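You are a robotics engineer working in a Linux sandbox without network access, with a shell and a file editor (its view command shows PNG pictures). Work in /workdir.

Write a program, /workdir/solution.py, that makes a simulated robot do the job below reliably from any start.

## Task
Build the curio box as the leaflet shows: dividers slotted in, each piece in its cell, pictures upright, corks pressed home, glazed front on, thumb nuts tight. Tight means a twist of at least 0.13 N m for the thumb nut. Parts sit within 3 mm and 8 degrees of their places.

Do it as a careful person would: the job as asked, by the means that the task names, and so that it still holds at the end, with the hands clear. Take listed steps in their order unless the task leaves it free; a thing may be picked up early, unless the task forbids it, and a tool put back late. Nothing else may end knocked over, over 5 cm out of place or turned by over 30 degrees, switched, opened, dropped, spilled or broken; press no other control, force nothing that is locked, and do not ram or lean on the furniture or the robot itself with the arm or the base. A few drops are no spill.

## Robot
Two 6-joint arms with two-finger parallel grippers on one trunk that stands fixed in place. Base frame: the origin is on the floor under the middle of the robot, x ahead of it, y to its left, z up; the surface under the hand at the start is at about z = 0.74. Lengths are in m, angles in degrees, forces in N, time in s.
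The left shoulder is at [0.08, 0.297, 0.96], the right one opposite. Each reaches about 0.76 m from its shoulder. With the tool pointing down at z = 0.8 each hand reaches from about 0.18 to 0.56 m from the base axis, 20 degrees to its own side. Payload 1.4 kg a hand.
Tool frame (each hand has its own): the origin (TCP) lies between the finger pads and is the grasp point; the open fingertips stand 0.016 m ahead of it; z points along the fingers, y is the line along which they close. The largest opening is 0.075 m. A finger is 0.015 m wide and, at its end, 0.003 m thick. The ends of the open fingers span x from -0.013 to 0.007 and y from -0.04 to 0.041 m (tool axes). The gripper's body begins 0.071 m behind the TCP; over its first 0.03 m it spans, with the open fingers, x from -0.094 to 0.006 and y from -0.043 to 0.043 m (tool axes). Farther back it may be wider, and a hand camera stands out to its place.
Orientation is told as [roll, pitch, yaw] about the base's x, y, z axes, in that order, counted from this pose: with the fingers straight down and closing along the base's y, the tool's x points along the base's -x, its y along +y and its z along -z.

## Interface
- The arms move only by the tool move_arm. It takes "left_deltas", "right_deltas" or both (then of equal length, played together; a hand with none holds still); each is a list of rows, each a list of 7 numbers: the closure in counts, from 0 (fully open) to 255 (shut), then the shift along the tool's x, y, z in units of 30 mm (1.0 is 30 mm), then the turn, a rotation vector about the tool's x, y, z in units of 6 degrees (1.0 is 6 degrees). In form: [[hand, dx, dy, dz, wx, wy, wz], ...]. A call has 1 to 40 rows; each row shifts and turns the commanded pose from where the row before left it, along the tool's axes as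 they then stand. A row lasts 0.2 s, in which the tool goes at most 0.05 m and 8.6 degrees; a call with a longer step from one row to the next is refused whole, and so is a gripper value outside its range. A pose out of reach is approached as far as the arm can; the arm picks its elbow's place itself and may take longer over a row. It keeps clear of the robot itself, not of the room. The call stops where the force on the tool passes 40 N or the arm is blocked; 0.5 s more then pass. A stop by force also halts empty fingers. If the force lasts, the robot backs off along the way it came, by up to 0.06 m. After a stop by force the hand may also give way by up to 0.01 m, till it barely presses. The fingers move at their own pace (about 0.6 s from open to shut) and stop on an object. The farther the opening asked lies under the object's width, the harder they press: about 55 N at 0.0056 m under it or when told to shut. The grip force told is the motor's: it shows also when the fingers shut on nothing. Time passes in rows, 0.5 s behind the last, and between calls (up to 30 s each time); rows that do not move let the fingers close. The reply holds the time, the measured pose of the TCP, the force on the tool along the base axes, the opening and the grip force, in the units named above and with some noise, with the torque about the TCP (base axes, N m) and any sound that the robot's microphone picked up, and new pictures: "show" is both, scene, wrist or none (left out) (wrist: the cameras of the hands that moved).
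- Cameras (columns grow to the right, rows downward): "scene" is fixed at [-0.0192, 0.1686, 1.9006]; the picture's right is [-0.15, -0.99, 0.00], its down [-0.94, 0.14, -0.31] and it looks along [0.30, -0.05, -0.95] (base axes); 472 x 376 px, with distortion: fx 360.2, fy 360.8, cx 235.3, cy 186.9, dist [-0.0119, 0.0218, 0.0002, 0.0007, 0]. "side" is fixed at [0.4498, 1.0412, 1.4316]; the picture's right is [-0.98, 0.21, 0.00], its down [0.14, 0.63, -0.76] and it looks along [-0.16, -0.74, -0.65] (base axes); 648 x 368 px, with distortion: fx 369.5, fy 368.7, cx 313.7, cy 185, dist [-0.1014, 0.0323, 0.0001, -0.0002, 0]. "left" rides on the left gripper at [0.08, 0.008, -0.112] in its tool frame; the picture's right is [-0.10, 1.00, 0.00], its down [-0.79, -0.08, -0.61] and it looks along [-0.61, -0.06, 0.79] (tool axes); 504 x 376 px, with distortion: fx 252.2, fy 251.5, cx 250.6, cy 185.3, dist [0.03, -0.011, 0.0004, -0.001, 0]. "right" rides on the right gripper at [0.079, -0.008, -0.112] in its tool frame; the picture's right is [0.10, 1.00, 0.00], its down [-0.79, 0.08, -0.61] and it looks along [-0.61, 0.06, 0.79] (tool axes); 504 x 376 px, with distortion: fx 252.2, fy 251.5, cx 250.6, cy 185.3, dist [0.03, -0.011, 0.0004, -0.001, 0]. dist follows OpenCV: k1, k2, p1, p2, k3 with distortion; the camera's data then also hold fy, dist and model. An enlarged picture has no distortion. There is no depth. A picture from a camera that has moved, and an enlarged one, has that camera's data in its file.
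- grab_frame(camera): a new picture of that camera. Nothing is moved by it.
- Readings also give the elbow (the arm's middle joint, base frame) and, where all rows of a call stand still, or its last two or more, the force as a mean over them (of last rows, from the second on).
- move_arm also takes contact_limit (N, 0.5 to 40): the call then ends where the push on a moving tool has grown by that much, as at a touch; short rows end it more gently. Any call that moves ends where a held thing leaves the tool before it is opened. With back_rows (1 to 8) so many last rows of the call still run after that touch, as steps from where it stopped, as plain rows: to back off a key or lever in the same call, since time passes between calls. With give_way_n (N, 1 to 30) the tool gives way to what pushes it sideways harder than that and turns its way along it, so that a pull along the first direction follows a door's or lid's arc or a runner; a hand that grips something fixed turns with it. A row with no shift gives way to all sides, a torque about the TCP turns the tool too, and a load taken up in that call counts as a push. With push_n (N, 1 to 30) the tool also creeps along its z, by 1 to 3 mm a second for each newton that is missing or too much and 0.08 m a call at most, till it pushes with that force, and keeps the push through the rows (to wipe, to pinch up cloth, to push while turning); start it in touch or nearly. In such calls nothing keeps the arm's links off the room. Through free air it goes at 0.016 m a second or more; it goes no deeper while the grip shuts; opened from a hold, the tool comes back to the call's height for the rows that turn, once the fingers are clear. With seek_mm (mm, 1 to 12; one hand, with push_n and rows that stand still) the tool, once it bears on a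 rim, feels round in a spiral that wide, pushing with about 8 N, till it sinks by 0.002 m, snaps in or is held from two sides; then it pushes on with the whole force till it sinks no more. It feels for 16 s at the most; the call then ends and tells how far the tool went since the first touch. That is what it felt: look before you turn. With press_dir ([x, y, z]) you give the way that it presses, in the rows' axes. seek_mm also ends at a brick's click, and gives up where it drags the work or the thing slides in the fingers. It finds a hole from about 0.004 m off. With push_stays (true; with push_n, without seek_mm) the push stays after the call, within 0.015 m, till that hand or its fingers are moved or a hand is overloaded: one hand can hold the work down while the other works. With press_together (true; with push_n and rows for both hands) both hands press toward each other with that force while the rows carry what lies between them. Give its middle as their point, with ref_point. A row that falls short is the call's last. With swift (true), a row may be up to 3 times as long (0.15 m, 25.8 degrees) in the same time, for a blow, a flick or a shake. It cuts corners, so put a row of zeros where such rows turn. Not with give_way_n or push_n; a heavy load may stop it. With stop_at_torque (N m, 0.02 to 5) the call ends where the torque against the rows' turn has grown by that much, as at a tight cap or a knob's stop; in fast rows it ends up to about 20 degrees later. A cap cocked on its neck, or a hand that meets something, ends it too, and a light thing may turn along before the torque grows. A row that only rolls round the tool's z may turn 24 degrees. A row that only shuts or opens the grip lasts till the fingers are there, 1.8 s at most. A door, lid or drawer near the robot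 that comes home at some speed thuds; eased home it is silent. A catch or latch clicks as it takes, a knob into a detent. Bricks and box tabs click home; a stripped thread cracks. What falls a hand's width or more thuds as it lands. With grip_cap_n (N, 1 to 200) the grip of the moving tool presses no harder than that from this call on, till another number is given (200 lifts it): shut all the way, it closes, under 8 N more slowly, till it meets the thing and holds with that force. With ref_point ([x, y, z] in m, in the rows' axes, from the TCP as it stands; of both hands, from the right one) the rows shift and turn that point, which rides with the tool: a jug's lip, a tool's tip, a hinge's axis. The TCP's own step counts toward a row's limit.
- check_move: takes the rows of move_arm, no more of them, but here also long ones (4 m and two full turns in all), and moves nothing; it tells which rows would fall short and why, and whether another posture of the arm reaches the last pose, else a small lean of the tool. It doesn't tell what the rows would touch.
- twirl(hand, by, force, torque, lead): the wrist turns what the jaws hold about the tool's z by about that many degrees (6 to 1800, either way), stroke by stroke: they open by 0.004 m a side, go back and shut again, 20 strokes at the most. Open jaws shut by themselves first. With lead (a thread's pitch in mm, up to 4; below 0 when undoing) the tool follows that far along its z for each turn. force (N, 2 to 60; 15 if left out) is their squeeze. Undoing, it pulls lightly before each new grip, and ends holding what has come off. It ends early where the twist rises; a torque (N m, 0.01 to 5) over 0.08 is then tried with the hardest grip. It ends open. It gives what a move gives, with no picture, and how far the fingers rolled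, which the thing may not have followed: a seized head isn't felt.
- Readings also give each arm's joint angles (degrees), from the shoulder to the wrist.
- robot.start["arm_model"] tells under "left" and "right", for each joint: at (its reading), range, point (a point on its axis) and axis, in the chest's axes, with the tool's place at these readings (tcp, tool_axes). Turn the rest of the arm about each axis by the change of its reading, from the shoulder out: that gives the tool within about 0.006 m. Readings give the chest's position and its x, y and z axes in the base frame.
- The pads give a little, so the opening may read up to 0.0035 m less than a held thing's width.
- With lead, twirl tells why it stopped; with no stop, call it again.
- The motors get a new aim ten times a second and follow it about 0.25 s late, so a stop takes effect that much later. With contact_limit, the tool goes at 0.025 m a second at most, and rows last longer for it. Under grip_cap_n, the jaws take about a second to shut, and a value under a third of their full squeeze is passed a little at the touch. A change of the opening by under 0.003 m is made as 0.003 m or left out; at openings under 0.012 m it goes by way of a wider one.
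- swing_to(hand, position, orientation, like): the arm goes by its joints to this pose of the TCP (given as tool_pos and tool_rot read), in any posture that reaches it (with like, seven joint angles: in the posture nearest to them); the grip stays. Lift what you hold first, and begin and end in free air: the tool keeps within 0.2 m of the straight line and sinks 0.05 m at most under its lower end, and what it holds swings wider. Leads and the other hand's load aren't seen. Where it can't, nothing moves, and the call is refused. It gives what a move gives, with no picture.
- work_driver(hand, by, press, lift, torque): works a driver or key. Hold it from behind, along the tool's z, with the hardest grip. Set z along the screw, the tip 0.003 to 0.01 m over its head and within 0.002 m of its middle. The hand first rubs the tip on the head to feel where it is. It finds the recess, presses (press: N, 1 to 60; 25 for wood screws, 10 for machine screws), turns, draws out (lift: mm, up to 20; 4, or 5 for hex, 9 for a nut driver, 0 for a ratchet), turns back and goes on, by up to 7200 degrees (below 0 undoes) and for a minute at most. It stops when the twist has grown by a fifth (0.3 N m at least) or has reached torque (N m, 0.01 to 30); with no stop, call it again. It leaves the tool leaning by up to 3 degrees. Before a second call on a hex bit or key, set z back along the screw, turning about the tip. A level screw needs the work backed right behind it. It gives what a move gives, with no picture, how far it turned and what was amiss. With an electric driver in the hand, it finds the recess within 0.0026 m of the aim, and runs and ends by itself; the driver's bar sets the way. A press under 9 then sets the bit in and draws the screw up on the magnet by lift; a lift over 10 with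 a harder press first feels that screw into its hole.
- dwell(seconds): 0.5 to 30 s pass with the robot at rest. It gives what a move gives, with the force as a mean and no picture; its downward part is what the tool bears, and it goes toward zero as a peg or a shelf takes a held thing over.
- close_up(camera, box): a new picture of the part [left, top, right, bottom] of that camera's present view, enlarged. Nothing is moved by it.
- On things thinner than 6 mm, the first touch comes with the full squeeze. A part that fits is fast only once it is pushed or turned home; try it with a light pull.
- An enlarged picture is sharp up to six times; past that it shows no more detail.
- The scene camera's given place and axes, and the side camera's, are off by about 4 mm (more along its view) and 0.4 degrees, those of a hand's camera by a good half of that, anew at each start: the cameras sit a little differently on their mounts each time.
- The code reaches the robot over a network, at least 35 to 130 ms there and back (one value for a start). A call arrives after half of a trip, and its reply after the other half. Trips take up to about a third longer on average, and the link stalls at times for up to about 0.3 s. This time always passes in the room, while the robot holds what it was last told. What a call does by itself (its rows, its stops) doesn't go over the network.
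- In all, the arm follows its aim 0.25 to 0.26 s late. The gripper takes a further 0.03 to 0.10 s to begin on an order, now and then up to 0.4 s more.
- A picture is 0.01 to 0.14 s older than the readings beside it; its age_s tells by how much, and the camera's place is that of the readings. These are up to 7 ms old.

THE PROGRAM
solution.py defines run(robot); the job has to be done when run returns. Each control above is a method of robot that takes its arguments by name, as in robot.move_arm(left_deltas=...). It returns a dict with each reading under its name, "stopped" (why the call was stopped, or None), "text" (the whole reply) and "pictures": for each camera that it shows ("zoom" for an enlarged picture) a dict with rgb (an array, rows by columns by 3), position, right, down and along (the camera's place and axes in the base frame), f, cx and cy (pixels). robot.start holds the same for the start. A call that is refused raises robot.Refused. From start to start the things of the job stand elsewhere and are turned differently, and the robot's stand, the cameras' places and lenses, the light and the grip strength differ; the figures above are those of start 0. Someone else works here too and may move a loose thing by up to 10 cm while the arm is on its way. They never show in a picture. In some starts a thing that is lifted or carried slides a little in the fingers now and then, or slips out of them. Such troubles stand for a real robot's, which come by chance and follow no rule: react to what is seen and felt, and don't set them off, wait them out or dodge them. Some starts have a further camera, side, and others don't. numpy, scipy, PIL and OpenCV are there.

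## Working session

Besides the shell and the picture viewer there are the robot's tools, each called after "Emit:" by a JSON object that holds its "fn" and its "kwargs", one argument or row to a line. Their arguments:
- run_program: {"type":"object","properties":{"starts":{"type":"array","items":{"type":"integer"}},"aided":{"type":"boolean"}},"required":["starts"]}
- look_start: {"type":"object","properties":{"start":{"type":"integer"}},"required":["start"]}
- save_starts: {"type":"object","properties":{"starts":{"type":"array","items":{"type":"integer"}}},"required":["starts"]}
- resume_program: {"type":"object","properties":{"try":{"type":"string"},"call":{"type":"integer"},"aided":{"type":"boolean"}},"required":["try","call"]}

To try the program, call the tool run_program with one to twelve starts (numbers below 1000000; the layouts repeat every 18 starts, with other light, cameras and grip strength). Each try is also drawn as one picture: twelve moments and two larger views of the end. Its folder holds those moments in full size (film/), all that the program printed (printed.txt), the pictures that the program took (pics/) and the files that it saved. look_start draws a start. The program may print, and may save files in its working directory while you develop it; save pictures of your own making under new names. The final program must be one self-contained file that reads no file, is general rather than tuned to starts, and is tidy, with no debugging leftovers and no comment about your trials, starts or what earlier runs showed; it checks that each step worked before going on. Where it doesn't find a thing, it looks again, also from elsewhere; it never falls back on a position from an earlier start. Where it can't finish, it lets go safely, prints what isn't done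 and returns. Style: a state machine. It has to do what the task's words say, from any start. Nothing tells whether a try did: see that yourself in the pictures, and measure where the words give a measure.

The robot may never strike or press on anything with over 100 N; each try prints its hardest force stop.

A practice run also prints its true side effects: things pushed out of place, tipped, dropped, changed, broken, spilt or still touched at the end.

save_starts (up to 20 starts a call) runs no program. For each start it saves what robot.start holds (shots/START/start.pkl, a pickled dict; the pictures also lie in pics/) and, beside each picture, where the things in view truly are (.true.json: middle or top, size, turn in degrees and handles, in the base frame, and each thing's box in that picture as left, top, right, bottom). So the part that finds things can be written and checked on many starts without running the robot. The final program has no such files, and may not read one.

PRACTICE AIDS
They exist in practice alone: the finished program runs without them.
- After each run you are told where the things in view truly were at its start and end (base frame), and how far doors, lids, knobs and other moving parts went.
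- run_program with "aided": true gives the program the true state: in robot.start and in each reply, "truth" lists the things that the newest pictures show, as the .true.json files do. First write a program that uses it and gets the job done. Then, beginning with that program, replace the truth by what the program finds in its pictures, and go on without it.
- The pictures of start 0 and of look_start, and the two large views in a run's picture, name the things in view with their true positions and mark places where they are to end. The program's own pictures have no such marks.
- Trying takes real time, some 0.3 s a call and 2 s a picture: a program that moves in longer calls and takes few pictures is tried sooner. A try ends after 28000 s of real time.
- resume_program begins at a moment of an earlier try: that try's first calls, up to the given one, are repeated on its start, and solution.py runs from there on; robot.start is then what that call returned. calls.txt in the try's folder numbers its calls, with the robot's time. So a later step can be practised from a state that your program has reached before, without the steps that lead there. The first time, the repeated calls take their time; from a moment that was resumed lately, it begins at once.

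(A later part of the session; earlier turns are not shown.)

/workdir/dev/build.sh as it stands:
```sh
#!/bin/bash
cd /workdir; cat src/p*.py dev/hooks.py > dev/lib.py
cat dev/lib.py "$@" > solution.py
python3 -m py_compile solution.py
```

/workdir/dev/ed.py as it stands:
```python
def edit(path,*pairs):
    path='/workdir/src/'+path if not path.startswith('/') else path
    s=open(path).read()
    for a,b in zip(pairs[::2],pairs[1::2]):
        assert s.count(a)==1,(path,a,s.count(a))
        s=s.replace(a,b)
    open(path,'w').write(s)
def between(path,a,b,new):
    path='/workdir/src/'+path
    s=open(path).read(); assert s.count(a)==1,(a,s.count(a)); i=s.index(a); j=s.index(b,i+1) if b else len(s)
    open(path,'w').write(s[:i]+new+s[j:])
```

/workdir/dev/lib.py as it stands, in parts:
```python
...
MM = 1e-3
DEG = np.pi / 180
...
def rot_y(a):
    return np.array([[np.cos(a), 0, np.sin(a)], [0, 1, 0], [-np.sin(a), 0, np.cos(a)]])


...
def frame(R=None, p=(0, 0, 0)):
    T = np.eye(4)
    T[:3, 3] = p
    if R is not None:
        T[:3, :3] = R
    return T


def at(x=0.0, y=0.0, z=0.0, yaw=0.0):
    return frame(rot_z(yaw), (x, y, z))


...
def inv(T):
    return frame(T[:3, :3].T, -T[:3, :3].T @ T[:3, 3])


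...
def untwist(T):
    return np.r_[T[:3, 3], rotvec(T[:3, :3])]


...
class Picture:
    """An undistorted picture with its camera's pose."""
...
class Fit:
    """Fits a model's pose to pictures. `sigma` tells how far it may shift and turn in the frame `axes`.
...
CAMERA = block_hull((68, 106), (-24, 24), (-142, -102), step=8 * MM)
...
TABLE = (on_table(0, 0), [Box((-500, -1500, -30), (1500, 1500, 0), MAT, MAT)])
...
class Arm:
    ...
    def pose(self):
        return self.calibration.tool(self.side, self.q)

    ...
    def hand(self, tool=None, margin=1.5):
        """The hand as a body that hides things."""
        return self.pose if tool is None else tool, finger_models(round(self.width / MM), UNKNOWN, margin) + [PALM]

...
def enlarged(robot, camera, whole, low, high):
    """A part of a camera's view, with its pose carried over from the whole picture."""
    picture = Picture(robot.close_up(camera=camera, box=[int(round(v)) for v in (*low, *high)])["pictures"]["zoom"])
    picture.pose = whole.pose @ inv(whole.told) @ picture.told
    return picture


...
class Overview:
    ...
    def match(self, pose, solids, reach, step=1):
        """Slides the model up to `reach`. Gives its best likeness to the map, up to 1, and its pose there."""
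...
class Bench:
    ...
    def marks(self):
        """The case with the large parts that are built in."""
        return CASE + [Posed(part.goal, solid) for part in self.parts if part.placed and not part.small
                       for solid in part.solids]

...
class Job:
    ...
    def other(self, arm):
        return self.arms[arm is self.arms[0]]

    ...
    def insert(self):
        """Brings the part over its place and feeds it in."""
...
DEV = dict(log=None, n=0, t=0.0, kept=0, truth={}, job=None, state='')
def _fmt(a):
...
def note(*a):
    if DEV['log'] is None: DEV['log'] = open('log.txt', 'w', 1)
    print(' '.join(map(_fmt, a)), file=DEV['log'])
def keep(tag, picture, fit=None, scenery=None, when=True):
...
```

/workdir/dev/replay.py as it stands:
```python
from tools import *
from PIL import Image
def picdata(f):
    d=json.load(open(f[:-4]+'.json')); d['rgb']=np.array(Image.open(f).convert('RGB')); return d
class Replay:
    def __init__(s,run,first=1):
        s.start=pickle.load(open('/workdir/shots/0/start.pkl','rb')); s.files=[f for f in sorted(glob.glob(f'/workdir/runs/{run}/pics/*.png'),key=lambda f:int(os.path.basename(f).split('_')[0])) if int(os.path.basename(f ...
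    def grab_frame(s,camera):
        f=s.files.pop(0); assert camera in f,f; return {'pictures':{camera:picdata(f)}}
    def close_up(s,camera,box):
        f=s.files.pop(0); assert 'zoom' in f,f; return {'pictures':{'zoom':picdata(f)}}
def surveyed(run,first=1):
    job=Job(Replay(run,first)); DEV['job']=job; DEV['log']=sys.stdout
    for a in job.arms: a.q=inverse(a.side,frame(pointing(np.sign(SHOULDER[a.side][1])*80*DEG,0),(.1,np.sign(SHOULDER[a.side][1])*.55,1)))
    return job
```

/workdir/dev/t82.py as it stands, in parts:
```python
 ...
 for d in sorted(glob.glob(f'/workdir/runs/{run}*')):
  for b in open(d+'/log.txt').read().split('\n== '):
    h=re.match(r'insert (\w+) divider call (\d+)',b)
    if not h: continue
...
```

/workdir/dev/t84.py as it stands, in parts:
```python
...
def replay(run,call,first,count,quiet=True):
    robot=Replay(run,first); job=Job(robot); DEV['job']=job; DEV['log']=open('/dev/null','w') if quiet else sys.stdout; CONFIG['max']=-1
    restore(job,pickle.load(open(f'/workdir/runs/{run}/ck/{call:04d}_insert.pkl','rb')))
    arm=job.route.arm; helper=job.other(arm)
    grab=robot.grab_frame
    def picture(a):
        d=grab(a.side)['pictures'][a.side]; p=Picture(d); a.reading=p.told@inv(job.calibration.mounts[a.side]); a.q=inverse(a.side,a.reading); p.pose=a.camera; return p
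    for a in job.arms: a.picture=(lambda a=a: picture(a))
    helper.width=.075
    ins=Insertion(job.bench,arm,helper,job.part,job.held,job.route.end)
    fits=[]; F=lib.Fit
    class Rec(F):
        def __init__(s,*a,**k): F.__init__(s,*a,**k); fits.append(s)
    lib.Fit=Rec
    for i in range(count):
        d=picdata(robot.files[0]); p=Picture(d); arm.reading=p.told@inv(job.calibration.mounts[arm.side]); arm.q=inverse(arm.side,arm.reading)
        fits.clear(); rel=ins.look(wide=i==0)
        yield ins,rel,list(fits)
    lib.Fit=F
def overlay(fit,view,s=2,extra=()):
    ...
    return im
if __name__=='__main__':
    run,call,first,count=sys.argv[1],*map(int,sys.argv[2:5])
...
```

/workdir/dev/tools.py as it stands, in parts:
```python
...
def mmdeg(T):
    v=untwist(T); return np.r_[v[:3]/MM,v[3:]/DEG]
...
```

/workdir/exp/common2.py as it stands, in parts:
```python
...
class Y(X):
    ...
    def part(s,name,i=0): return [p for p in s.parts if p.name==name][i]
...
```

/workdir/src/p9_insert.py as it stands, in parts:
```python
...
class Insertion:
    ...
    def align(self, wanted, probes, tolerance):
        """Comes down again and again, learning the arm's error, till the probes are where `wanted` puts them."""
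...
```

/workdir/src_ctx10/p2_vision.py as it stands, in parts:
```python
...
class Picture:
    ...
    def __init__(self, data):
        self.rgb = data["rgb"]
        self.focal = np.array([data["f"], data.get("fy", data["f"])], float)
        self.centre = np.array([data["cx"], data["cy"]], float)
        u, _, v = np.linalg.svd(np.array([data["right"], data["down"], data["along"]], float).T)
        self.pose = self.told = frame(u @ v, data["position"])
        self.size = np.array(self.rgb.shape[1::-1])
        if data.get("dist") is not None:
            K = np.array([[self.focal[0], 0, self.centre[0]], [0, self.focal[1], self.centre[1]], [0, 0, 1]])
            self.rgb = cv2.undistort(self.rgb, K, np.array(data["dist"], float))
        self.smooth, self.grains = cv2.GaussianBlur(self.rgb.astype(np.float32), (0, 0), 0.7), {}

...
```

View /workdir/v/a.png

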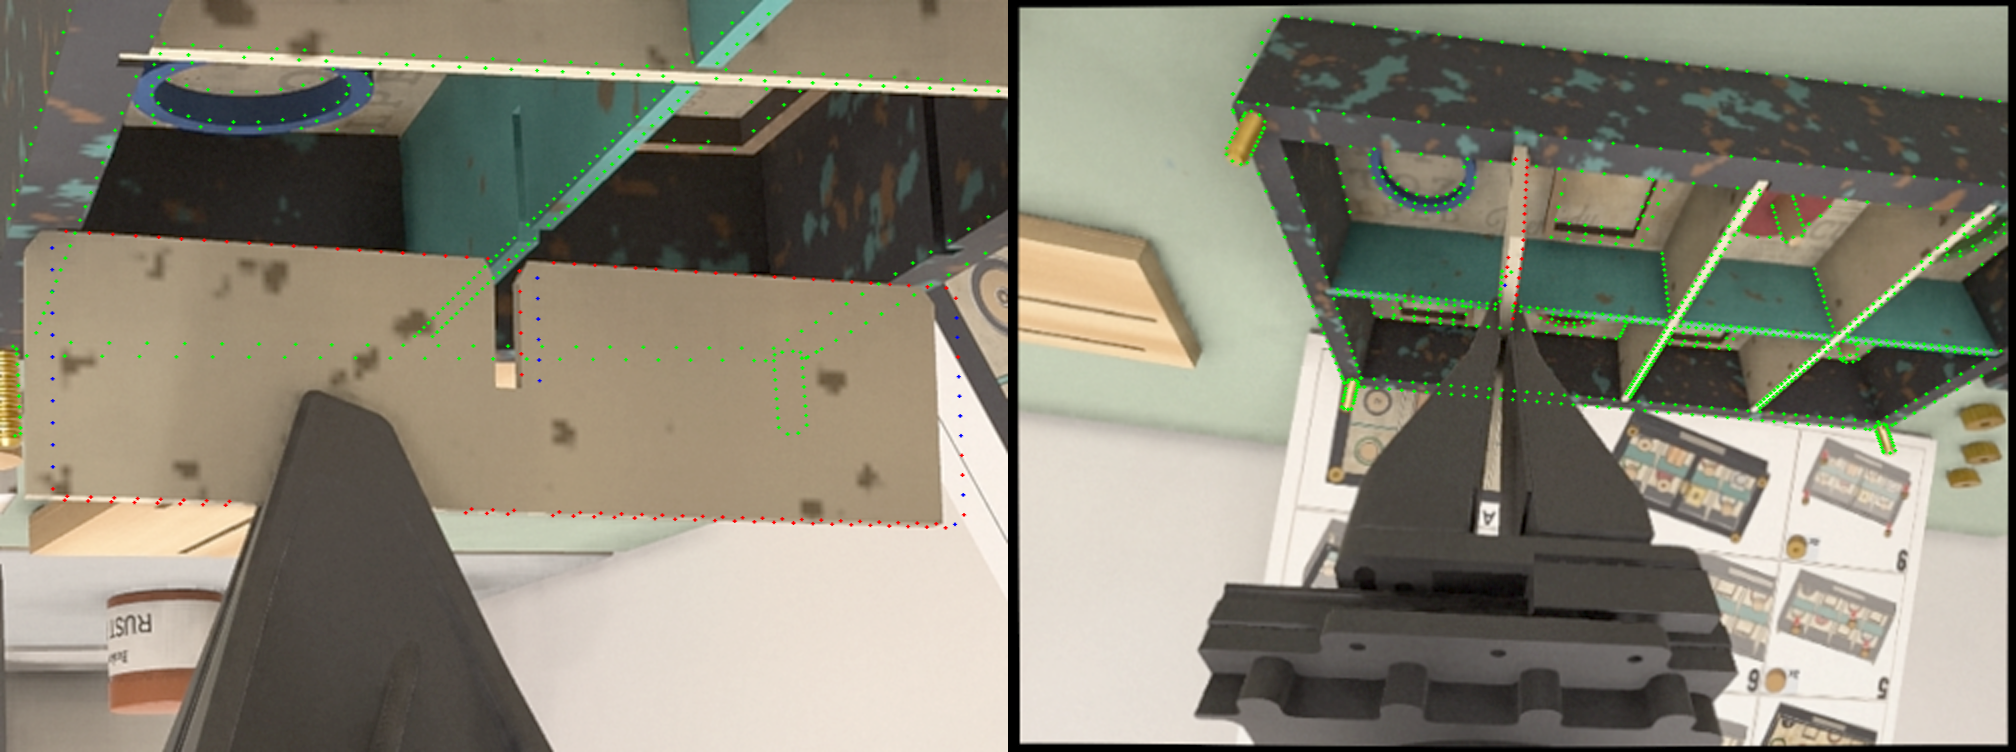

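```bash
cd /workdir/dev; cat > t85.py <<'E'
from t84 import *
import re
def first_pic(run,call):
    calls=[l.split() for l in open(f'/workdir/runs/{run}/calls.txt')]
    k=sum(1 for c in calls if c and c[0].isdigit() and int(c[0])<=call and c[3] in ('grab_frame','close_up'))
    fs=sorted(int(os.path.basename(f).split('_')[0]) for f in glob.glob(f'/workdir/runs/{run}/pics/*.png')); fs=[f for f in fs if f>0]
    return fs[k+1]
def inserts(pattern):
    for d in sorted(glob.glob(f'/workdir/runs/{pattern}*')):
        for b in open(d+'/log.txt').read().split('\n== '):
            h=re.match(r'insert (\w+) divider call (\d+)',b)
            if h and 'helper 0' not in b and b.count('  look [')>2: yield os.path.basename(d),h.group(1),int(h.group(2)),b.count('  look ['),'TROUBLE' in b
if __name__=='__main__':
  for run,kind,call,n,failed in list(inserts(sys.argv[1]))[int(sys.argv[2])::2]:
    try:
        for ins,rel,fits in replay(run,call,first_pic(run,call),min(n,4)): pass
    except Exception as e: print(run,call,'ERR',repr(e)); continue
    f=fits[-1]; b=ins.bench; pics=[v.picture for v in f.views]; holder=(ins.tool,ins.arm.hand()[1]+[CAMERA])
    sc=[TABLE,(b.case,b.marks()),holder,ins.helper.hand()]
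    alt=[(Fit(pics,f.pose@at(x*MM),ins.part.solids,sc,[.004,.001,.004,.01,.05,.005],axes=ins.tool,blind=True),x) for x in (0,-7,-3.5,3.5,7)]
    g,x=max(alt,key=lambda a:a[0].score)
    z=pics[0]; c=Fit([z],b.case,b.marks(),[TABLE,holder,ins.helper.hand(),(g.pose,ins.part.bulk)],[1e-4]*3+[.01,.01,1e-3],axes=z.pose,reach=0,rounds=(8,6,4,3))
    d=untwist(inv(z.pose)@c.pose@inv(b.case)@z.pose)[3:5]*252
    print(run[-7:],kind,call,'FAIL' if failed else 'ok',round(f.score,2),'->',round(g.score,2),mmdeg(inv(f.pose)@g.pose)[:3],'zoom',round(c.score,2),c.count,d,flush=True)
E
(python3 t85.py 044 0 > /tmp/a0 &  python3 t85.py 044 1 > /tmp/a1; wait); sort /tmp/a0 /tmp/a1
```

```text
start36 long 66 ok 0.99 -> 0.99 [ 0.  0. -0.] zoom 0.89 502 [-0.2  0.3]
start36 short 146 ok 0.94 -> 0.94 [-0. -0.  0.] zoom 0.78 245 [-0.2  0.3]
start36 short 208 ok 0.96 -> 0.96 [-0.  0. -0.] zoom 0.86 266 [-0.2  0.4]
start36 short 283 FAIL 0.75 -> 0.87 [-8.7 -0.   0. ] zoom 0.81 146 [-0.5 -0. ]
start37 long 97 ok 0.91 -> 0.91 [ 0. -0.  0.] zoom 0.88 440 [-0.1  0.1]
start37 short 160 ok 0.92 -> 0.93 [-0.  0. -0.] zoom 0.93 351 [-0.3  0.2]
start37 short 223 ok 0.95 -> 0.94 [-0.  0. -0.] zoom 0.9 337 [-0.3  0.4]
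start37 short 290 ok 0.92 -> 0.92 [-0.  0. -0.] zoom 0.89 264 [-0.3  0.3]
start38 long 69 ok 0.96 -> 0.96 [ 0. -0. -0.] zoom 0.86 363 [-0.1  0.2]
start38 short 147 ok 0.97 -> 0.97 [-0. -0.  0.] zoom 0.74 151 [-0.1  0.2]
start38 short 210 ok 0.75 -> 0.89 [-7.  -0.4  0.2] zoom 0.75 202 [-0.2  0.2]
start38 short 326 ok 0.92 -> 0.92 [ 0. -0.  0.] zoom 0.84 283 [-0.3  0.1]
start39 long 166 FAIL 0.79 -> 0.82 [-2.   0.1  0.1] zoom 0.83 463 [-0.1  0.2]
start39 long 258 FAIL 0.78 -> 0.83 [-2.2 -0.1 -0.1] zoom 0.83 483 [-0.1  0.1]
start39 long 361 FAIL 0.86 -> 0.86 [-0.  0.  0.] zoom 0.89 503 [-0.1  0.2]
start39 long 500 FAIL 0.88 -> 0.86 [-0.1  0.   0. ] zoom 0.9 491 [-0.2  0.2]
start39 long 667 ok 0.93 -> 0.93 [0. 0. 0.] zoom 0.87 412 [-0.2  0.2]
start39 long 85 FAIL 0.72 -> 0.73 [-3.1  0.   0. ] zoom 0.85 475 [-0.   0.1]
start39 short 1084 ok 0.93 -> 0.94 [-0.  0.  0.] zoom 0.89 357 [-0.2  0.3]
start39 short 1165 ok 0.94 -> 0.94 [ 0. -0. -0.] zoom 0.86 268 [-0.3  0.2]
start39 short 747 ok 0.92 -> 0.92 [0. 0. 0.] zoom 0.82 272 [-0.2  0.2]
start39 short 830 FAIL 0.28 -> 0.39 [-3.6 -0.1  0.2] zoom 0.88 265 [-0.2  0.4]
start39 short 965 FAIL 0.73 -> 0.94 [-5.5  0.2  0. ] zoom 0.9 377 [-0.1  0.3]
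start41 long 170 ok 0.56 -> 0.56 [ 0.  0. -0.] zoom 0.85 397 [-0.   0.1]
start41 long 81 FAIL 0.85 -> 0.85 [-0.  0. -0.] zoom 0.85 436 [-0.   0.1]
start41 short 253 FAIL 0.72 -> 0.91 [-8.1 -0.1  0. ] zoom 0.8 369 [-0.1  0.1]
start41 short 372 FAIL 0.74 -> 0.92 [-8.1 -0.3  0.1] zoom 0.87 407 [-0.2  0. ]
start41 short 515 ok 0.81 -> 0.87 [-2.7 -0.3  0.1] zoom 0.75 205 [-0.5  0.3]
start41 short 682 ok 0.88 -> 0.87 [ 0. -0.  0.] zoom 0.86 329 [-0.3  0.1]
start41 short 750 ok 0.95 -> 0.96 [ 0. -0.  0.] zoom 0.89 258 [-0.2  0.3]
start42 long 65 ok 0.98 -> 0.98 [ 0.  0. -0.] zoom 0.91 483 [-0.1  0.1]
start42 short 121 ok 0.92 -> 0.92 [ 0.  0. -0.] zoom 0.71 266 [-0.1  0.3]
start42 short 196 ok 0.9 -> 0.89 [-0. -0.  0.] zoom 0.53 222 [-0.   0.5]
start42 short 255 ok 0.87 -> 0.95 [ 2.3 -0.2  0.1] zoom 0.82 168 [-0.3  0.3]
start44 long 60 ok 0.89 -> 0.89 [ 0. -0.  0.] zoom 0.83 456 [-0.1  0.1]
start44 short 143 ok 0.91 -> 0.91 [ 0.  0. -0.] zoom 0.88 371 [-0.3  0.2]
start44 short 229 ok 0.71 -> 0.9 [-3.9 -0.2  0.1] zoom 0.9 367 [-0.3  0.3]
start44 short 314 ok 0.88 -> 0.88 [0. 0. 0.] zoom 0.88 184 [-0.5  0.2]
start46 long 55 ok 0.92 -> 0.91 [-0.  0. -0.] zoom 0.91 450 [-0.2  0.2]
start46 short 130 ok 0.83 -> 0.83 [ 0. -0.  0.] zoom 0.59 194 [-0.5  0.3]
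start46 short 253 ok 0.96 -> 0.95 [-0.   0.1 -0. ] zoom 0.69 274 [0.2 0.2]
start46 short 337 ok 0.83 -> 0.83 [-0. -0.  0.] zoom 0.77 293 [-0.4  0.1]
start49 long 62 ok 0.97 -> 0.98 [ 0. -0. -0.] zoom 0.92 442 [-0.2  0.2]
start49 short 145 ok 0.98 -> 0.97 [-0.  0. -0.] zoom 0.86 392 [-0.2  0.5]
start49 short 219 ok 0.97 -> 0.97 [-0. -0. -0.] zoom 0.9 447 [-0.2  0.2]
start49 short 293 ok 0.95 -> 0.95 [-0.  0. -0.] zoom 0.9 188 [-0.2  0.3]
start50 long 85 ok 0.58 -> 0.58 [ 0. -0. -0.] zoom 0.92 449 [-0.2  0.1]
start50 short 163 ok 0.9 -> 0.9 [ 0. -0.  0.] zoom 0.84 448 [-0.1  0.3]
start50 short 253 ok 0.9 -> 0.9 [-0. -0. -0.] zoom 0.92 439 [-0.1  0.2]
start50 short 317 FAIL 0.66 -> 0.84 [-3.6  0.  -0. ] zoom 0.94 223 [-0.4  0.3]
start50 short 440 ok 0.9 -> 0.9 [ 0. -0. -0.] zoom 0.93 270 [-0.4  0.3]
start51 long 65 ok 0.82 -> 0.82 [ 0. -0. -0.] zoom 0.85 390 [-0.2  0.1]
start51 short 121 ok 0.91 -> 0.91 [-0.  0.  0.] zoom 0.77 247 [-0.2  0.2]
start51 short 203 ok 0.93 -> 0.93 [ 0.  0. -0.] zoom 0.78 231 [-0.4  0.3]
start51 short 261 ok 0.91 -> 0.91 [ 0. -0.  0.] zoom 0.86 273 [-0.3  0.2]
```

```bash
cd /workdir; python3 - <<'E'
import sys; sys.path.insert(0,'dev')
from ed import *
between('p9_insert.py','        variants = [tool @ frame(rot_y(a * DEG))','    def align(self','''
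        def fitted(pose, **search):
            return Fit(pictures, pose, part.solids, scenery, [0.004, 0.001, 0.004, 0.01, 0.05, 0.005], axes=tool,
                       blind=part.kind == "divider", **search)

        fit = fitted(tool @ self.held)
        if wide or fit.score < 0.7:
            turned = [tool @ frame(rot_y(angle * DEG)) @ self.held for angle in (-12, -9, -6, -4, -2, 2, 4, 6, 9, 12)]
            fit = max(fit, fitted(tool @ self.held, reach=14, variants=turned), key=lambda fit: fit.score)
        if part.kind == "divider" and fit.score < 0.88:
            slid = [fitted(fit.pose @ at(x * MM)) for x in (-9, -6, -3, 3, 6, 9)]
            fit = max([fit] + [other for other in slid if other.score > fit.score + 0.02], key=lambda fit: fit.score)
        note("  large", fit.score, fit.count, inv(tool) @ fit.pose @ inv(self.held))  #D
        DEV["fit"] = fit  #D
        if fit.score < 0.6: keep("large", pictures[0], fit, scenery)  #D
        if fit.score > 0.4:
            self.held = inv(tool) @ fit.pose

'''.lstrip('\n').join(['\n','']) )
E
sed -n '/def fit_large/,/def align/p' src/p9_insert.py; bash dev/build.sh; cat > dev/t86.py <<'E'
from t85 import *
if len(sys.argv)>3:
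    init=lib.Picture.__init__
    def I(s,d): init(s,d); s.centre=s.centre+float(sys.argv[3])
    lib.Picture.__init__=I
for run,kind,call,n,failed in list(inserts(sys.argv[1]))[int(sys.argv[2])::(2 if len(sys.argv)<4 else 8)]:
    out=[]; t=time.process_time()
    for ins,rel,fits in replay(run,call,first_pic(run,call),min(n,4)): f=DEV['fit']; out.append('%.2f'%f.score); H=ins.held if len(out)==1 else H; out.append('%+.1f'%mmdeg(inv(H)@ins.held)[0])
    b=ins.bench; z=f.views[0].picture; holder=(ins.tool,ins.arm.hand()[1]+[CAMERA])
    c=Fit([z],b.case,b.marks(),[TABLE,holder,ins.helper.hand(),(f.pose,ins.part.bulk)],[1e-4]*3+[.01,.01,1e-3],axes=z.pose,reach=0,rounds=(8,6,4,3))
    d=untwist(inv(z.pose)@c.pose@inv(b.case)@z.pose)[3:5]*252
    print(run[-7:],kind,call,'FAIL' if failed else 'ok',*out,'zoom',np.round(d,2).tolist(),'cpu %.1f'%(time.process_time()-t),flush=True)
E
cd dev; (python3 t86.py 044 1 -0.5 > /tmp/a0 &  python3 t86.py 044 1 0.5 > /tmp/a1; wait); cat /tmp/a0 /tmp/a1
```

```text
    def fit_large(self, picture, wide):
        """Measures how a large part hangs in the fingers."""
        bench, part, tool = self.bench, self.part, self.tool
        pictures, holder = [picture], (tool, self.arm.hand()[1] + [CAMERA])
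        scenery = [TABLE, (bench.case, bench.marks()), holder]
        if self.helper:
            side, stand = self.sight(self.helper, [holder, (tool @ self.held, part.bulk)])
            pictures.insert(0, close_up(bench.robot, self.helper.side, side, part.around(tool @ self.held, [1.1, 1.1, 1.4])))
            scenery.append(self.helper.hand(stand))

        def fitted(pose, **search):
            return Fit(pictures, pose, part.solids, scenery, [0.004, 0.001, 0.004, 0.01, 0.05, 0.005], axes=tool,
                       blind=part.kind == "divider", **search)

        fit = fitted(tool @ self.held)
        if wide or fit.score < 0.7:
            turned = [tool @ frame(rot_y(angle * DEG)) @ self.held for angle in (-12, -9, -6, -4, -2, 2, 4, 6, 9, 12)]
            fit = max(fit, fitted(tool @ self.held, reach=14, variants=turned), key=lambda fit: fit.score)
        if part.kind == "divider" and fit.score < 0.88:
            slid = [fitted(fit.pose @ at(x * MM)) for x in (-9, -6, -3, 3, 6, 9)]
            fit = max([fit] + [other for other in slid if other.score > fit.score + 0.02], key=lambda fit: fit.score)
        note("  large", fit.score, fit.count, inv(tool) @ fit.pose @ inv(self.held))  #D
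        DEV["fit"] = fit  #D
        if fit.score < 0.6: keep("large", pictures[0], fit, scenery)  #D
        if fit.score > 0.4:
            self.held = inv(tool) @ fit.pose

    def align(self, wanted, probes, tolerance):
start36 short 146 ok 0.83 +0.0 0.95 +0.1 0.94 +0.0 0.95 +0.1 zoom [0.16, -0.06] cpu 1.9
start38 short 147 ok 0.93 +0.0 0.97 +0.1 0.97 +0.2 0.97 +0.3 zoom [0.21, -0.17] cpu 1.5
start39 long 667 ok 0.70 +0.0 0.91 +6.0 0.93 +5.8 0.93 +5.9 zoom [0.08, -0.11] cpu 2.4
start41 short 253 FAIL 0.77 +0.0 0.95 +0.5 0.96 +0.6 0.92 +0.7 zoom [0.28, -0.26] cpu 2.1
start42 short 255 ok 0.93 +0.0 0.93 +0.2 0.95 +0.2 0.97 +0.2 zoom [0.07, -0.07] cpu 1.9
start46 short 337 ok 0.91 +0.0 0.96 -0.0 0.81 -0.1 0.81 +0.0 zoom [-0.05, -0.26] cpu 2.7
start50 short 317 FAIL 0.91 +0.0 0.93 -0.3 0.85 -0.3 0.84 -0.3 zoom [-0.02, -0.04] cpu 3.3
start36 short 146 ok 0.84 +0.0 0.93 +0.0 0.94 -0.1 0.95 -0.1 zoom [-0.48, 0.66] cpu 1.9
start38 short 147 ok 0.88 +0.0 0.97 -0.9 0.97 -0.8 0.97 -0.7 zoom [-0.43, 0.56] cpu 1.7
start39 long 667 ok 0.84 +0.0 0.91 +0.1 0.93 -0.1 0.94 -0.0 zoom [-0.51, 0.51] cpu 1.9
start41 short 253 FAIL 0.77 +0.0 0.85 -0.7 0.93 -0.9 0.92 -0.7 zoom [-0.47, 0.48] cpu 2.3
start42 short 255 ok 0.88 +0.0 0.93 +0.3 0.93 +0.2 0.94 +0.3 zoom [-0.58, 0.61] cpu 1.9
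start46 short 337 ok 0.93 +0.0 0.95 -0.1 0.82 -0.2 0.82 -0.1 zoom [-0.77, 0.42] cpu 2.7
start50 short 317 FAIL 0.91 +0.0 0.93 -0.3 0.85 -0.3 0.83 -0.3 zoom [-0.79, 0.59] cpu 3.3
```

```bash
cd /workdir; python3 - <<'E'
import sys; sys.path.insert(0,'dev')
from ed import *
edit('p2_vision.py','self.centre = np.array([data["cx"], data["cy"]], float)','self.centre = np.array([data["cx"], data["cy"]], float) - 0.5')
E
bash dev/build.sh; cd dev; (python3 t86.py 044 0 > /tmp/a0 &  python3 t86.py 044 1 > /tmp/a1; wait); sort /tmp/a0 /tmp/a1 | sed 's/ zoom.*cpu/ cpu/'
```

```text
start36 long 66 ok 0.98 +0.0 0.97 +0.1 0.99 +0.2 0.98 +0.2 cpu 1.7
start36 short 146 ok 0.83 +0.0 0.95 +0.1 0.94 +0.0 0.95 +0.0 cpu 2.0
start36 short 208 ok 0.97 +0.0 0.96 -0.1 0.95 -0.1 0.97 -0.0 cpu 1.9
start36 short 283 FAIL 0.93 +0.0 0.94 +0.2 0.95 +0.1 0.96 +0.2 cpu 2.0
start37 long 97 ok 0.94 +0.0 0.90 +0.0 0.87 +0.0 0.90 +0.0 cpu 2.0
start37 short 160 ok 0.95 +0.0 0.95 +0.3 0.92 +0.1 0.93 +0.3 cpu 1.9
start37 short 223 ok 0.96 +0.0 0.96 +0.1 0.92 +0.2 0.94 +0.5 cpu 2.1
start37 short 290 ok 0.94 +0.0 0.95 +0.4 0.94 +0.1 0.91 +0.2 cpu 2.2
start38 long 69 ok 0.89 +0.0 0.93 -0.1 0.97 +0.0 0.96 -0.0 cpu 1.5
start38 short 147 ok 0.93 +0.0 0.97 +0.1 0.97 +0.2 0.97 +0.3 cpu 1.5
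start38 short 210 ok 0.81 +0.0 0.95 +0.9 0.96 +1.0 0.97 +1.0 cpu 2.4
start38 short 326 ok 0.95 +0.0 0.97 -0.1 0.90 +0.1 0.92 +0.0 cpu 2.4
start39 long 166 FAIL 0.53 +0.0 0.81 -2.0 0.79 -3.7 0.80 -3.6 cpu 3.2
start39 long 258 FAIL 0.75 +0.0 0.80 +0.5 0.81 -1.5 0.81 -1.1 cpu 3.2
start39 long 361 FAIL 0.89 +0.0 0.86 -0.1 0.93 -0.2 0.86 -0.3 cpu 2.4
start39 long 500 FAIL 0.83 +0.0 0.84 +0.2 0.88 +0.1 0.87 +0.1 cpu 3.2
start39 long 667 ok 0.73 +0.0 0.87 +10.7 0.94 +11.4 0.93 +11.4 cpu 2.4
start39 long 85 FAIL 0.90 +0.0 0.90 +0.1 0.88 +0.2 0.89 +0.2 cpu 2.4
start39 short 1084 ok 0.96 +0.0 0.94 -0.0 0.90 -0.1 0.92 -0.1 cpu 2.2
start39 short 1165 ok 0.88 +0.0 0.90 -0.0 0.93 +0.1 0.94 -0.1 cpu 2.2
start39 short 747 ok 0.92 +0.0 0.93 -0.2 0.90 -0.2 0.92 -0.2 cpu 1.9
start39 short 830 FAIL 0.64 +0.0 0.89 +2.9 0.88 +2.9 0.90 +2.9 cpu 2.5
start39 short 965 FAIL 0.96 +0.0 0.92 +0.1 0.92 -0.3 0.95 -0.1 cpu 2.4
start41 long 170 ok 0.98 +0.0 0.85 +2.3 0.87 +1.1 0.86 +1.0 cpu 3.0
start41 long 81 FAIL 0.97 +0.0 0.80 +0.4 0.87 -0.1 0.86 -0.2 cpu 3.0
start41 short 253 FAIL 0.77 +0.0 0.94 +0.6 0.96 +0.7 0.93 +0.7 cpu 2.1
start41 short 372 FAIL 0.69 +0.0 0.97 -1.9 0.93 -1.9 0.93 -1.8 cpu 2.4
start41 short 515 ok 0.74 +0.0 0.82 -2.7 0.83 -2.7 0.85 -2.7 cpu 2.9
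start41 short 682 ok 0.94 +0.0 0.97 +0.0 0.85 +0.1 0.89 +0.3 cpu 2.5
start41 short 750 ok 0.94 +0.0 0.97 -0.1 0.90 -0.2 0.94 +0.0 cpu 2.3
start42 long 65 ok 0.97 +0.0 0.97 +0.1 1.00 -0.1 0.98 -0.0 cpu 1.6
start42 short 121 ok 0.87 +0.0 0.89 +0.0 0.89 -0.0 0.90 -0.0 cpu 2.0
start42 short 196 ok 0.93 +0.0 0.87 +0.1 0.89 +0.0 0.83 -0.0 cpu 2.5
start42 short 255 ok 0.94 +0.0 0.93 +0.2 0.95 +0.2 0.98 +0.2 cpu 2.0
start44 long 60 ok 0.88 +0.0 0.87 +0.1 0.89 +0.1 0.90 +0.0 cpu 2.4
start44 short 143 ok 0.96 +0.0 0.95 +0.0 0.94 -0.3 0.91 -0.2 cpu 1.9
start44 short 229 ok 0.96 +0.0 0.96 -0.0 0.89 +0.2 0.90 +0.2 cpu 2.4
start44 short 314 ok 0.98 +0.0 0.86 -0.1 0.86 -0.1 0.88 -0.1 cpu 2.9
start46 long 55 ok 0.94 +0.0 0.93 +0.1 0.98 +0.1 0.91 +0.0 cpu 1.5
start46 short 130 ok 0.87 +0.0 0.90 -0.4 0.86 -0.1 0.85 -0.4 cpu 2.2
start46 short 253 ok 0.92 +0.0 0.95 -0.4 0.95 -0.1 0.96 -0.2 cpu 1.7
start46 short 337 ok 0.91 +0.0 0.96 -0.1 0.81 -0.1 0.82 +0.0 cpu 2.4
start49 long 62 ok 0.99 +0.0 0.99 -0.1 0.98 +0.0 0.99 -0.1 cpu 1.5
start49 short 145 ok 0.94 +0.0 0.97 -0.2 0.96 -0.2 0.98 -0.2 cpu 1.8
start49 short 219 ok 0.93 +0.0 0.99 -0.3 0.97 -0.3 0.98 -0.3 cpu 1.8
start49 short 293 ok 0.96 +0.0 0.98 +0.0 0.96 +0.0 0.94 +0.0 cpu 1.7
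start50 long 85 ok 0.98 +0.0 0.97 -0.2 0.95 -0.2 0.95 +0.3 cpu 1.3
start50 short 163 ok 0.88 +0.0 0.94 +0.1 0.87 +0.2 0.88 +0.2 cpu 2.3
start50 short 253 ok 0.97 +0.0 0.94 +0.0 0.95 +0.0 0.90 +0.0 cpu 2.1
start50 short 317 FAIL 0.91 +0.0 0.93 -0.3 0.85 -0.4 0.84 -0.3 cpu 3.0
start50 short 440 ok 0.95 +0.0 0.96 +0.0 0.88 -0.0 0.90 +0.1 cpu 2.5
start51 long 65 ok 0.82 +0.0 0.85 +0.9 0.93 +0.7 0.94 +0.2 cpu 2.2
start51 short 121 ok 0.80 +0.0 0.97 -0.5 0.93 -0.3 0.91 -0.4 cpu 2.0
start51 short 203 ok 0.89 +0.0 0.93 -0.3 0.86 -0.5 0.89 -0.4 cpu 2.6
start51 short 261 ok 0.88 +0.0 0.94 +0.0 0.89 +0.0 0.92 +0.0 cpu 2.1
```

```bash
cd /workdir/dev; cat > t87.py <<'E'
from t85 import *
ims=[]
for a in sys.argv[1:]:
    run,call,n=a.split(':'); call=int(call)
    for ins,rel,fits in replay(run,call,first_pic(run,call),int(n)): print(lib._fmt(rel),DEV['fit'].score)
    f=DEV['fit']; ims.append(np.hstack([overlay(f,v,2) for v in f.views]))
cv2.imwrite('/workdir/v/a.png',np.vstack(ims)[...,::-1])
E
python3 t87.py 044_start39:166:4 044_start41:515:4
```

```text
[0.5 2.3 75.6 | -0.1 -8.6 -0.7] 0.5272727272727272
[-3.9 -2.4 57.1 | 0.2 -0.1 0.3] 0.8068535825545171
[-3.5 -1.5 43.3 | 0.0 -1.5 -0.2] 0.7882736156351792
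[-1.3 -0.4 45.3 | -0.2 -1.4 0.5] 0.8012618296529969
[1.7 -3.5 75.3 | -0.8 -4.5 1.3] 0.7444444444444445
[-3.8 0.1 55.6 | -0.3 2.5 0.2] 0.8211920529801324
[-1.7 -0.3 43.3 | 0.1 3.0 0.1] 0.8311688311688312
[-1.4 -1.4 43.2 | 0.1 2.4 -0.2] 0.8516129032258064
```

View /workdir/v/a.png

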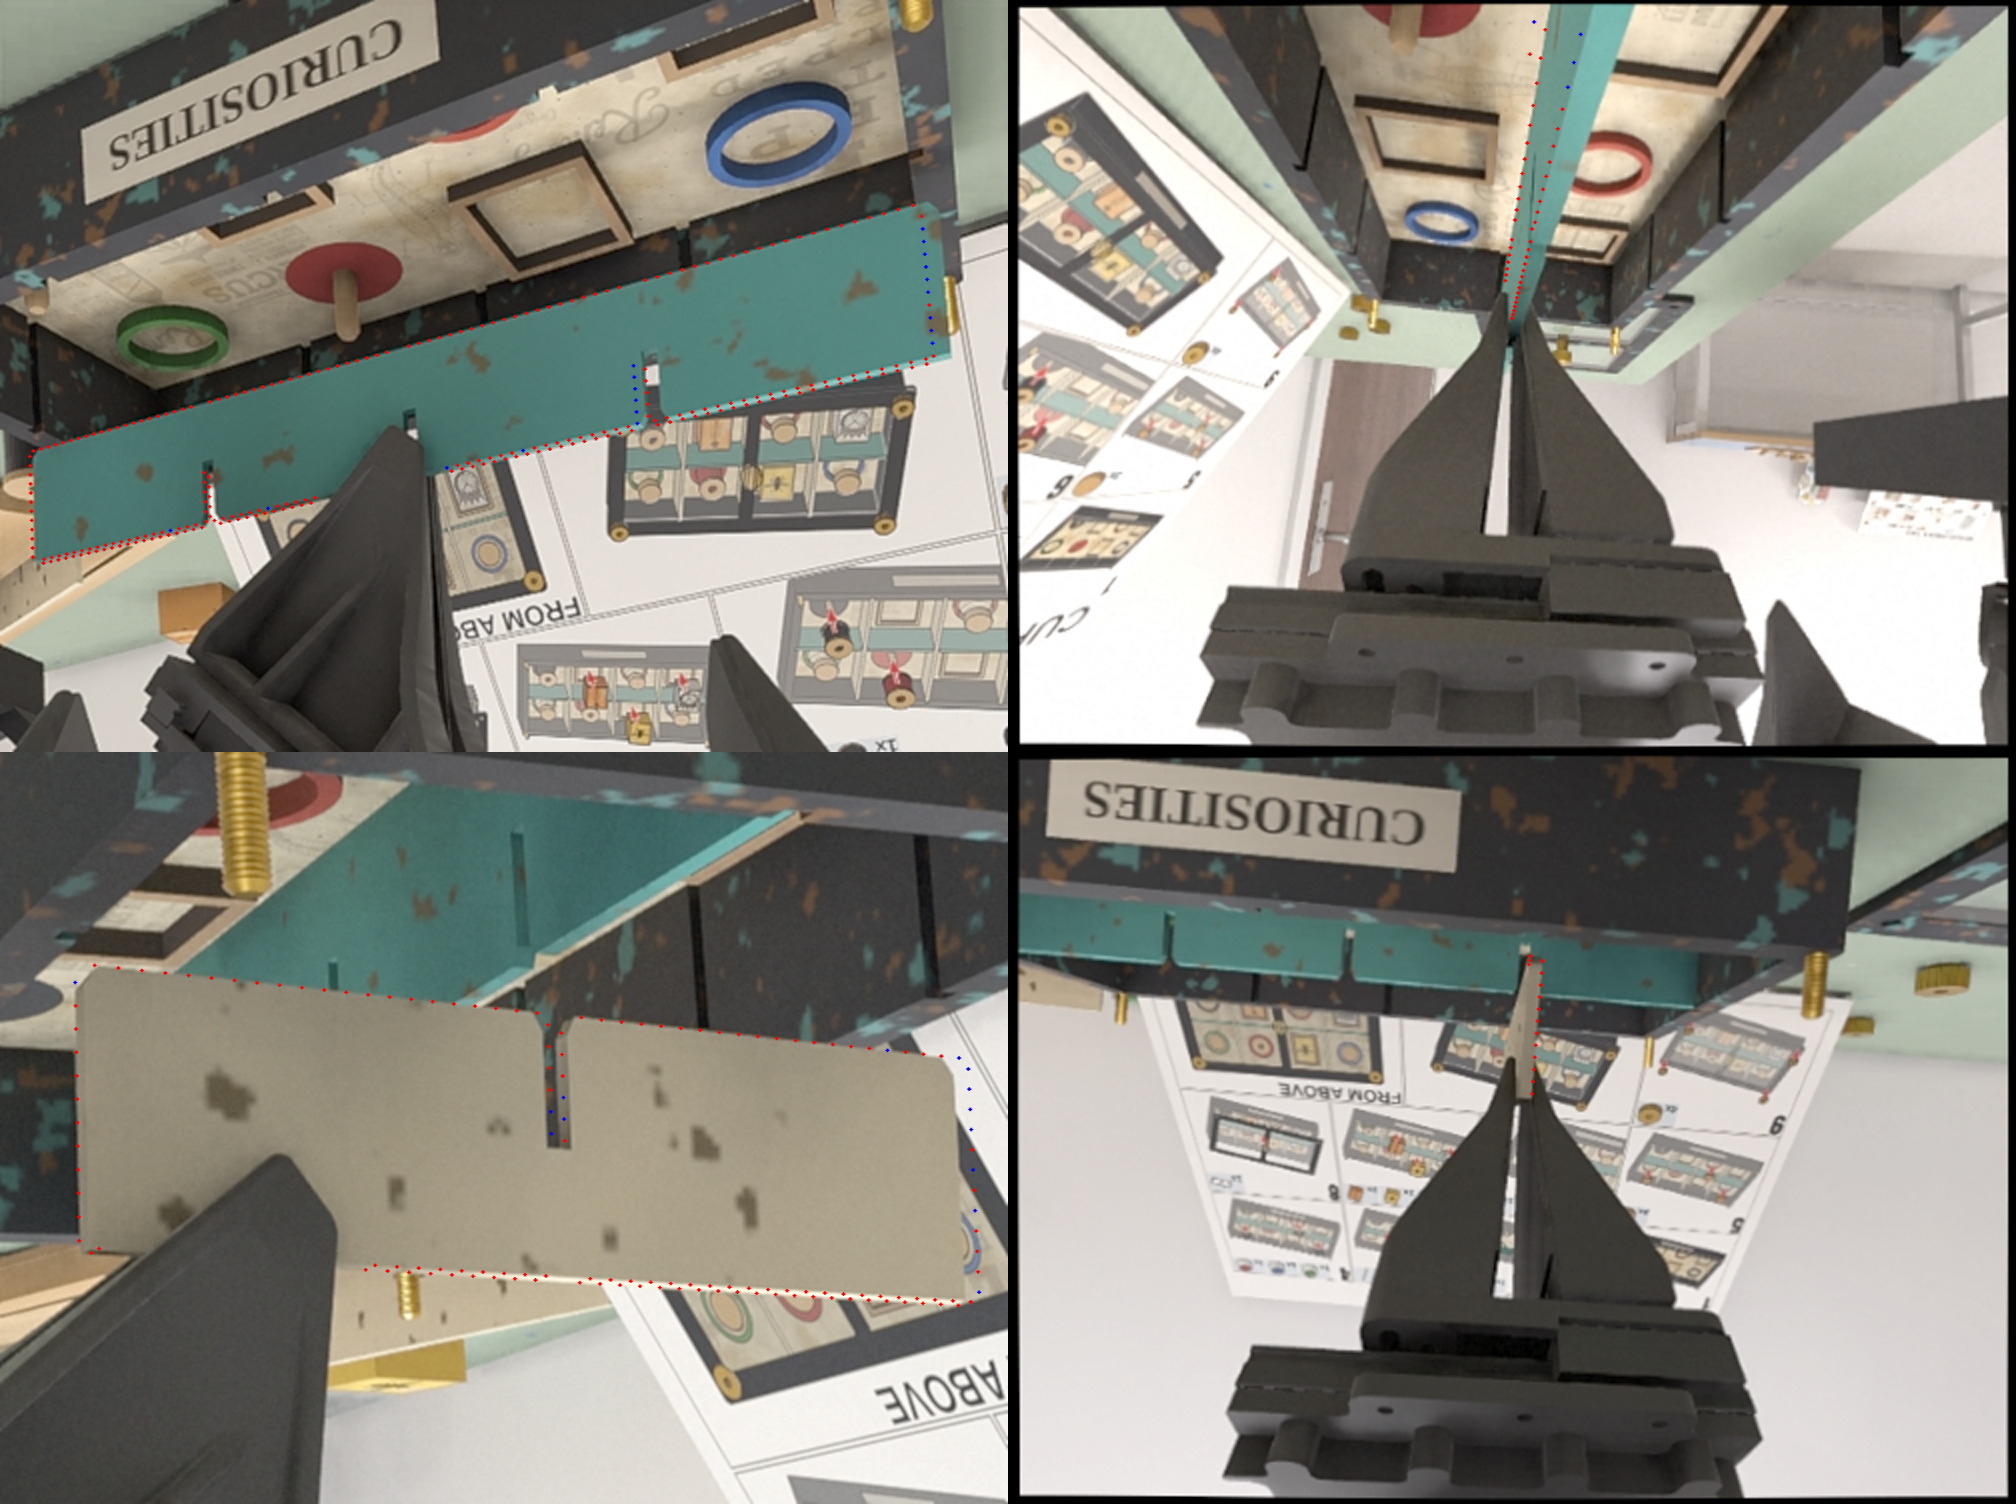

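```bash
cd /workdir; cat src/p6*.py | sed -n 1,110p
```

```text
# ---------------------------------------------------------------------------------------------
# The parts, and ways to grip and move them

HOVER, RELEASE = 45 * MM, 7 * MM
ROUND = np.arange(24) * 15 * DEG
LEANS = np.array([20, 10, 30, 0, 40, -10, 48, -20]) * DEG
FINGERTIP = np.array([5, 0, 16]) * MM
NUT_OPENING, NUT_CAUGHT, NUT_SEATED, CORK_HOME = 32 * MM, 53.1, 48.4, 23.5


class Part:
    """One piece of the kit. `goal` is its pose in the case, `entry` the height at which it meets its seat,
    `tips` how far over its foot the fingertips stay, and `turns` the turns that leave it the same."""

    def __init__(self, name, solids, goal, entry, tips, widths, turns, bulk=None):
        self.name, self.kind, self.solids, self.bulk = name, name.split()[-1], solids, bulk or solids
        self.goal, self.entry, self.tips = at(*np.array(goal[:3]) * MM, *goal[3:]), entry * MM, tips * MM
        self.widths, self.turns = np.array(widths) * MM, turns
        self.small = self.kind not in ("divider", "front")
        self.points = np.vstack([solid.corners() for solid in self.bulk])
        self.outline = self.points[::4] if self.small else np.vstack([solid.edges(np.ones(3))[0] for solid in solids])[::4]
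        self.middle = (self.points.min(0) + self.points.max(0)) / 2
        self.pose, self.placed, self.done, self.tries = None, False, False, 0

    def width(self, grip):
        return grip[:2, 1] ** 2 @ self.widths / norm(grip[:2, 1]) ** 2

    def opening(self, grip):
        """How wide the jaws come down on it."""
        return self.width(grip) + 14 * MM * (1 + abs(grip[2, 1]))

    def around(self, pose, factor):
        return apply(pose, (self.points - self.middle) * factor + self.middle)

    def grips(self, banks=(0, -4, 4)):
        """Ways to hold it: how little each is liked, the tool's pose in the part's frame as it closes, and the
        pose that it has afterwards. These differ where a banked hand takes a divider that then tips into line."""
        yaws = np.arange(4) * np.pi / 2 if self.kind == "block" else [0.0]
        shifts = np.array([0, -0.25, 0.25, -0.5, 0.5, -0.72, 0.72]) * self.points[:, 0].max()
        for yaw, lean, shift, bank in itertools.product(yaws, LEANS, *((shifts, banks) if self.kind == "divider" else ([0], [0]))):
            cost = ((lean - 15 * DEG) / (25 * DEG)) ** 2 + (shift / 0.04) ** 2 + 0.3 * (len(yaws) > 1 and np.cos(yaw) > 0.5)
            grip, pivot = grip_at(yaw, lean, self.tips, shift), at(z=self.tips + 5 * MM)
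            yield cost + abs(bank) / 2, pivot @ frame(rot_x(bank * DEG)) @ inv(pivot) @ grip, grip


def grip_at(yaw, lean, tips, shift=0.0):
    """The tool over a point on the x axis, with the lowest corner of its fingertips at the height `tips`."""
    axes = pointing(yaw, lean)
    height = tips + 5 * MM * np.cos(lean) + 6 * MM * abs(np.sin(lean))
    return frame(axes, np.array([shift, 0, height]) - axes[:, 2] * 11 * MM)


def kit():
    """The parts in the leaflet's order."""
    both = np.array([0, np.pi])
    parts = [Part("long divider", LONG_DIVIDER, (0, 0, FLOOR), RIM, 22, (3, 3), both)]
    parts += [Part("short divider", SHORT_DIVIDER, (x, 0, FLOOR, np.pi / 2), RIM, 22, (3, 3), both) for x in (-64, 0, 64)]
    parts += [Part(f"{name} jar", jar_model(colour), (*CELLS[f"{name} jar"], FLOOR), SEAT_TOP, 8, (28, 28), ROUND, GLASS)
              for name, colour in PIGMENT.items()]
    parts += [Part("cork", CORK, (*CELLS[f"{name} jar"], CORK_HOME + 1.7), FLOOR + 23, 8, (23, 23), ROUND)
              for name in PIGMENT]
    parts += [Part(f"{name} reel", reel_model(colour), (*CELLS[f"{name} reel"], FLOOR), PEG_TOP, 10, (25, 25), ROUND)
              for name, colour in THREAD.items()]
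    parts += [Part(f"{name} block", [slab(30, 40, 0, 26, colour, dim(colour, 0.65), step=2 * MM)],
                   (*CELLS[f"{name} block"], FLOOR), SEAT_TOP, 10, (30, 40), [0.0]) for name, colour in PAINT.items()]
    parts += [Part("glazed front", FRONT, (0, 0, RIM), STUD_TOP, 11, (20, 20), both)]
    parts += [Part("thumb nut", NUT, (x, y, NUT_CAUGHT), STUD_TOP + 1, 4.5, (20, 20), ROUND) for x, y in STUDS]
    return parts


def strain(arm, pose, opening, terrain, rise=HOVER):
    """How awkward it is to come down to this tool pose with this opening; infinite where it can't be done."""
    q = inverse(arm.side, pose)
    if (q < JOINT_LOW).any() or (q > JOINT_HIGH).any():
        return np.inf
    q = arm.angles(pose)
    room = arm.slack(q)
    room = min(room, arm.slack(arm.angles(raised(pose, rise)))) if room > 3 * DEG else room
    if room < 3 * DEG:
        return np.inf
    clearance = terrain.clearance(np.vstack([apply(pose, hand_points(int(opening / MM))), arm_points(arm, q)]))
    return 15 * DEG / room + 5 / clearance + 0.3 * q[5] ** 2 + q[0] ** 4 if clearance else np.inf


def easiest(arm, poses, opening, terrain):
    return min(((strain(arm, pose, opening, terrain), pose) for pose in poses), key=lambda option: option[0])


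def stroke(arm, nut, grip, terrain):
    """The cost of screwing down a nut with this grip, the tool's pose as a stroke begins, and the stroke's angle."""
    ahead = bearing(arm.side, nut[:3, 3]) + np.arctan2(grip[0, 1], grip[1, 1])
    poses = [at(*nut[:3, 3], ahead + a * DEG) @ grip for a in range(100, -101, -10)]
    good = "".join("x" if strain(arm, pose, NUT_OPENING, terrain, 0.03) < 5.5 else " " for pose in poses)
    longest = max(good.split(" "), key=len)
    if len(longest) < 5:
        return np.inf, poses[0], 0.0
    return 60 / (len(longest) - 1) - 3, poses[good.index(longest)], (len(longest) - 1) * 10 * DEG


class Route(NamedTuple):
    """One handling of a part: the tool's pose in the part's frame as it takes hold and afterwards, and the part's
    pose at the end. The `deed` is to "insert" it, to "stage" it on its way there, to "drag" it nearer, or to "shift"
    the rack by it."""
    cost: float
    deed: str
    arm: Arm
    touch: np.ndarray
    grip: np.ndarray
```

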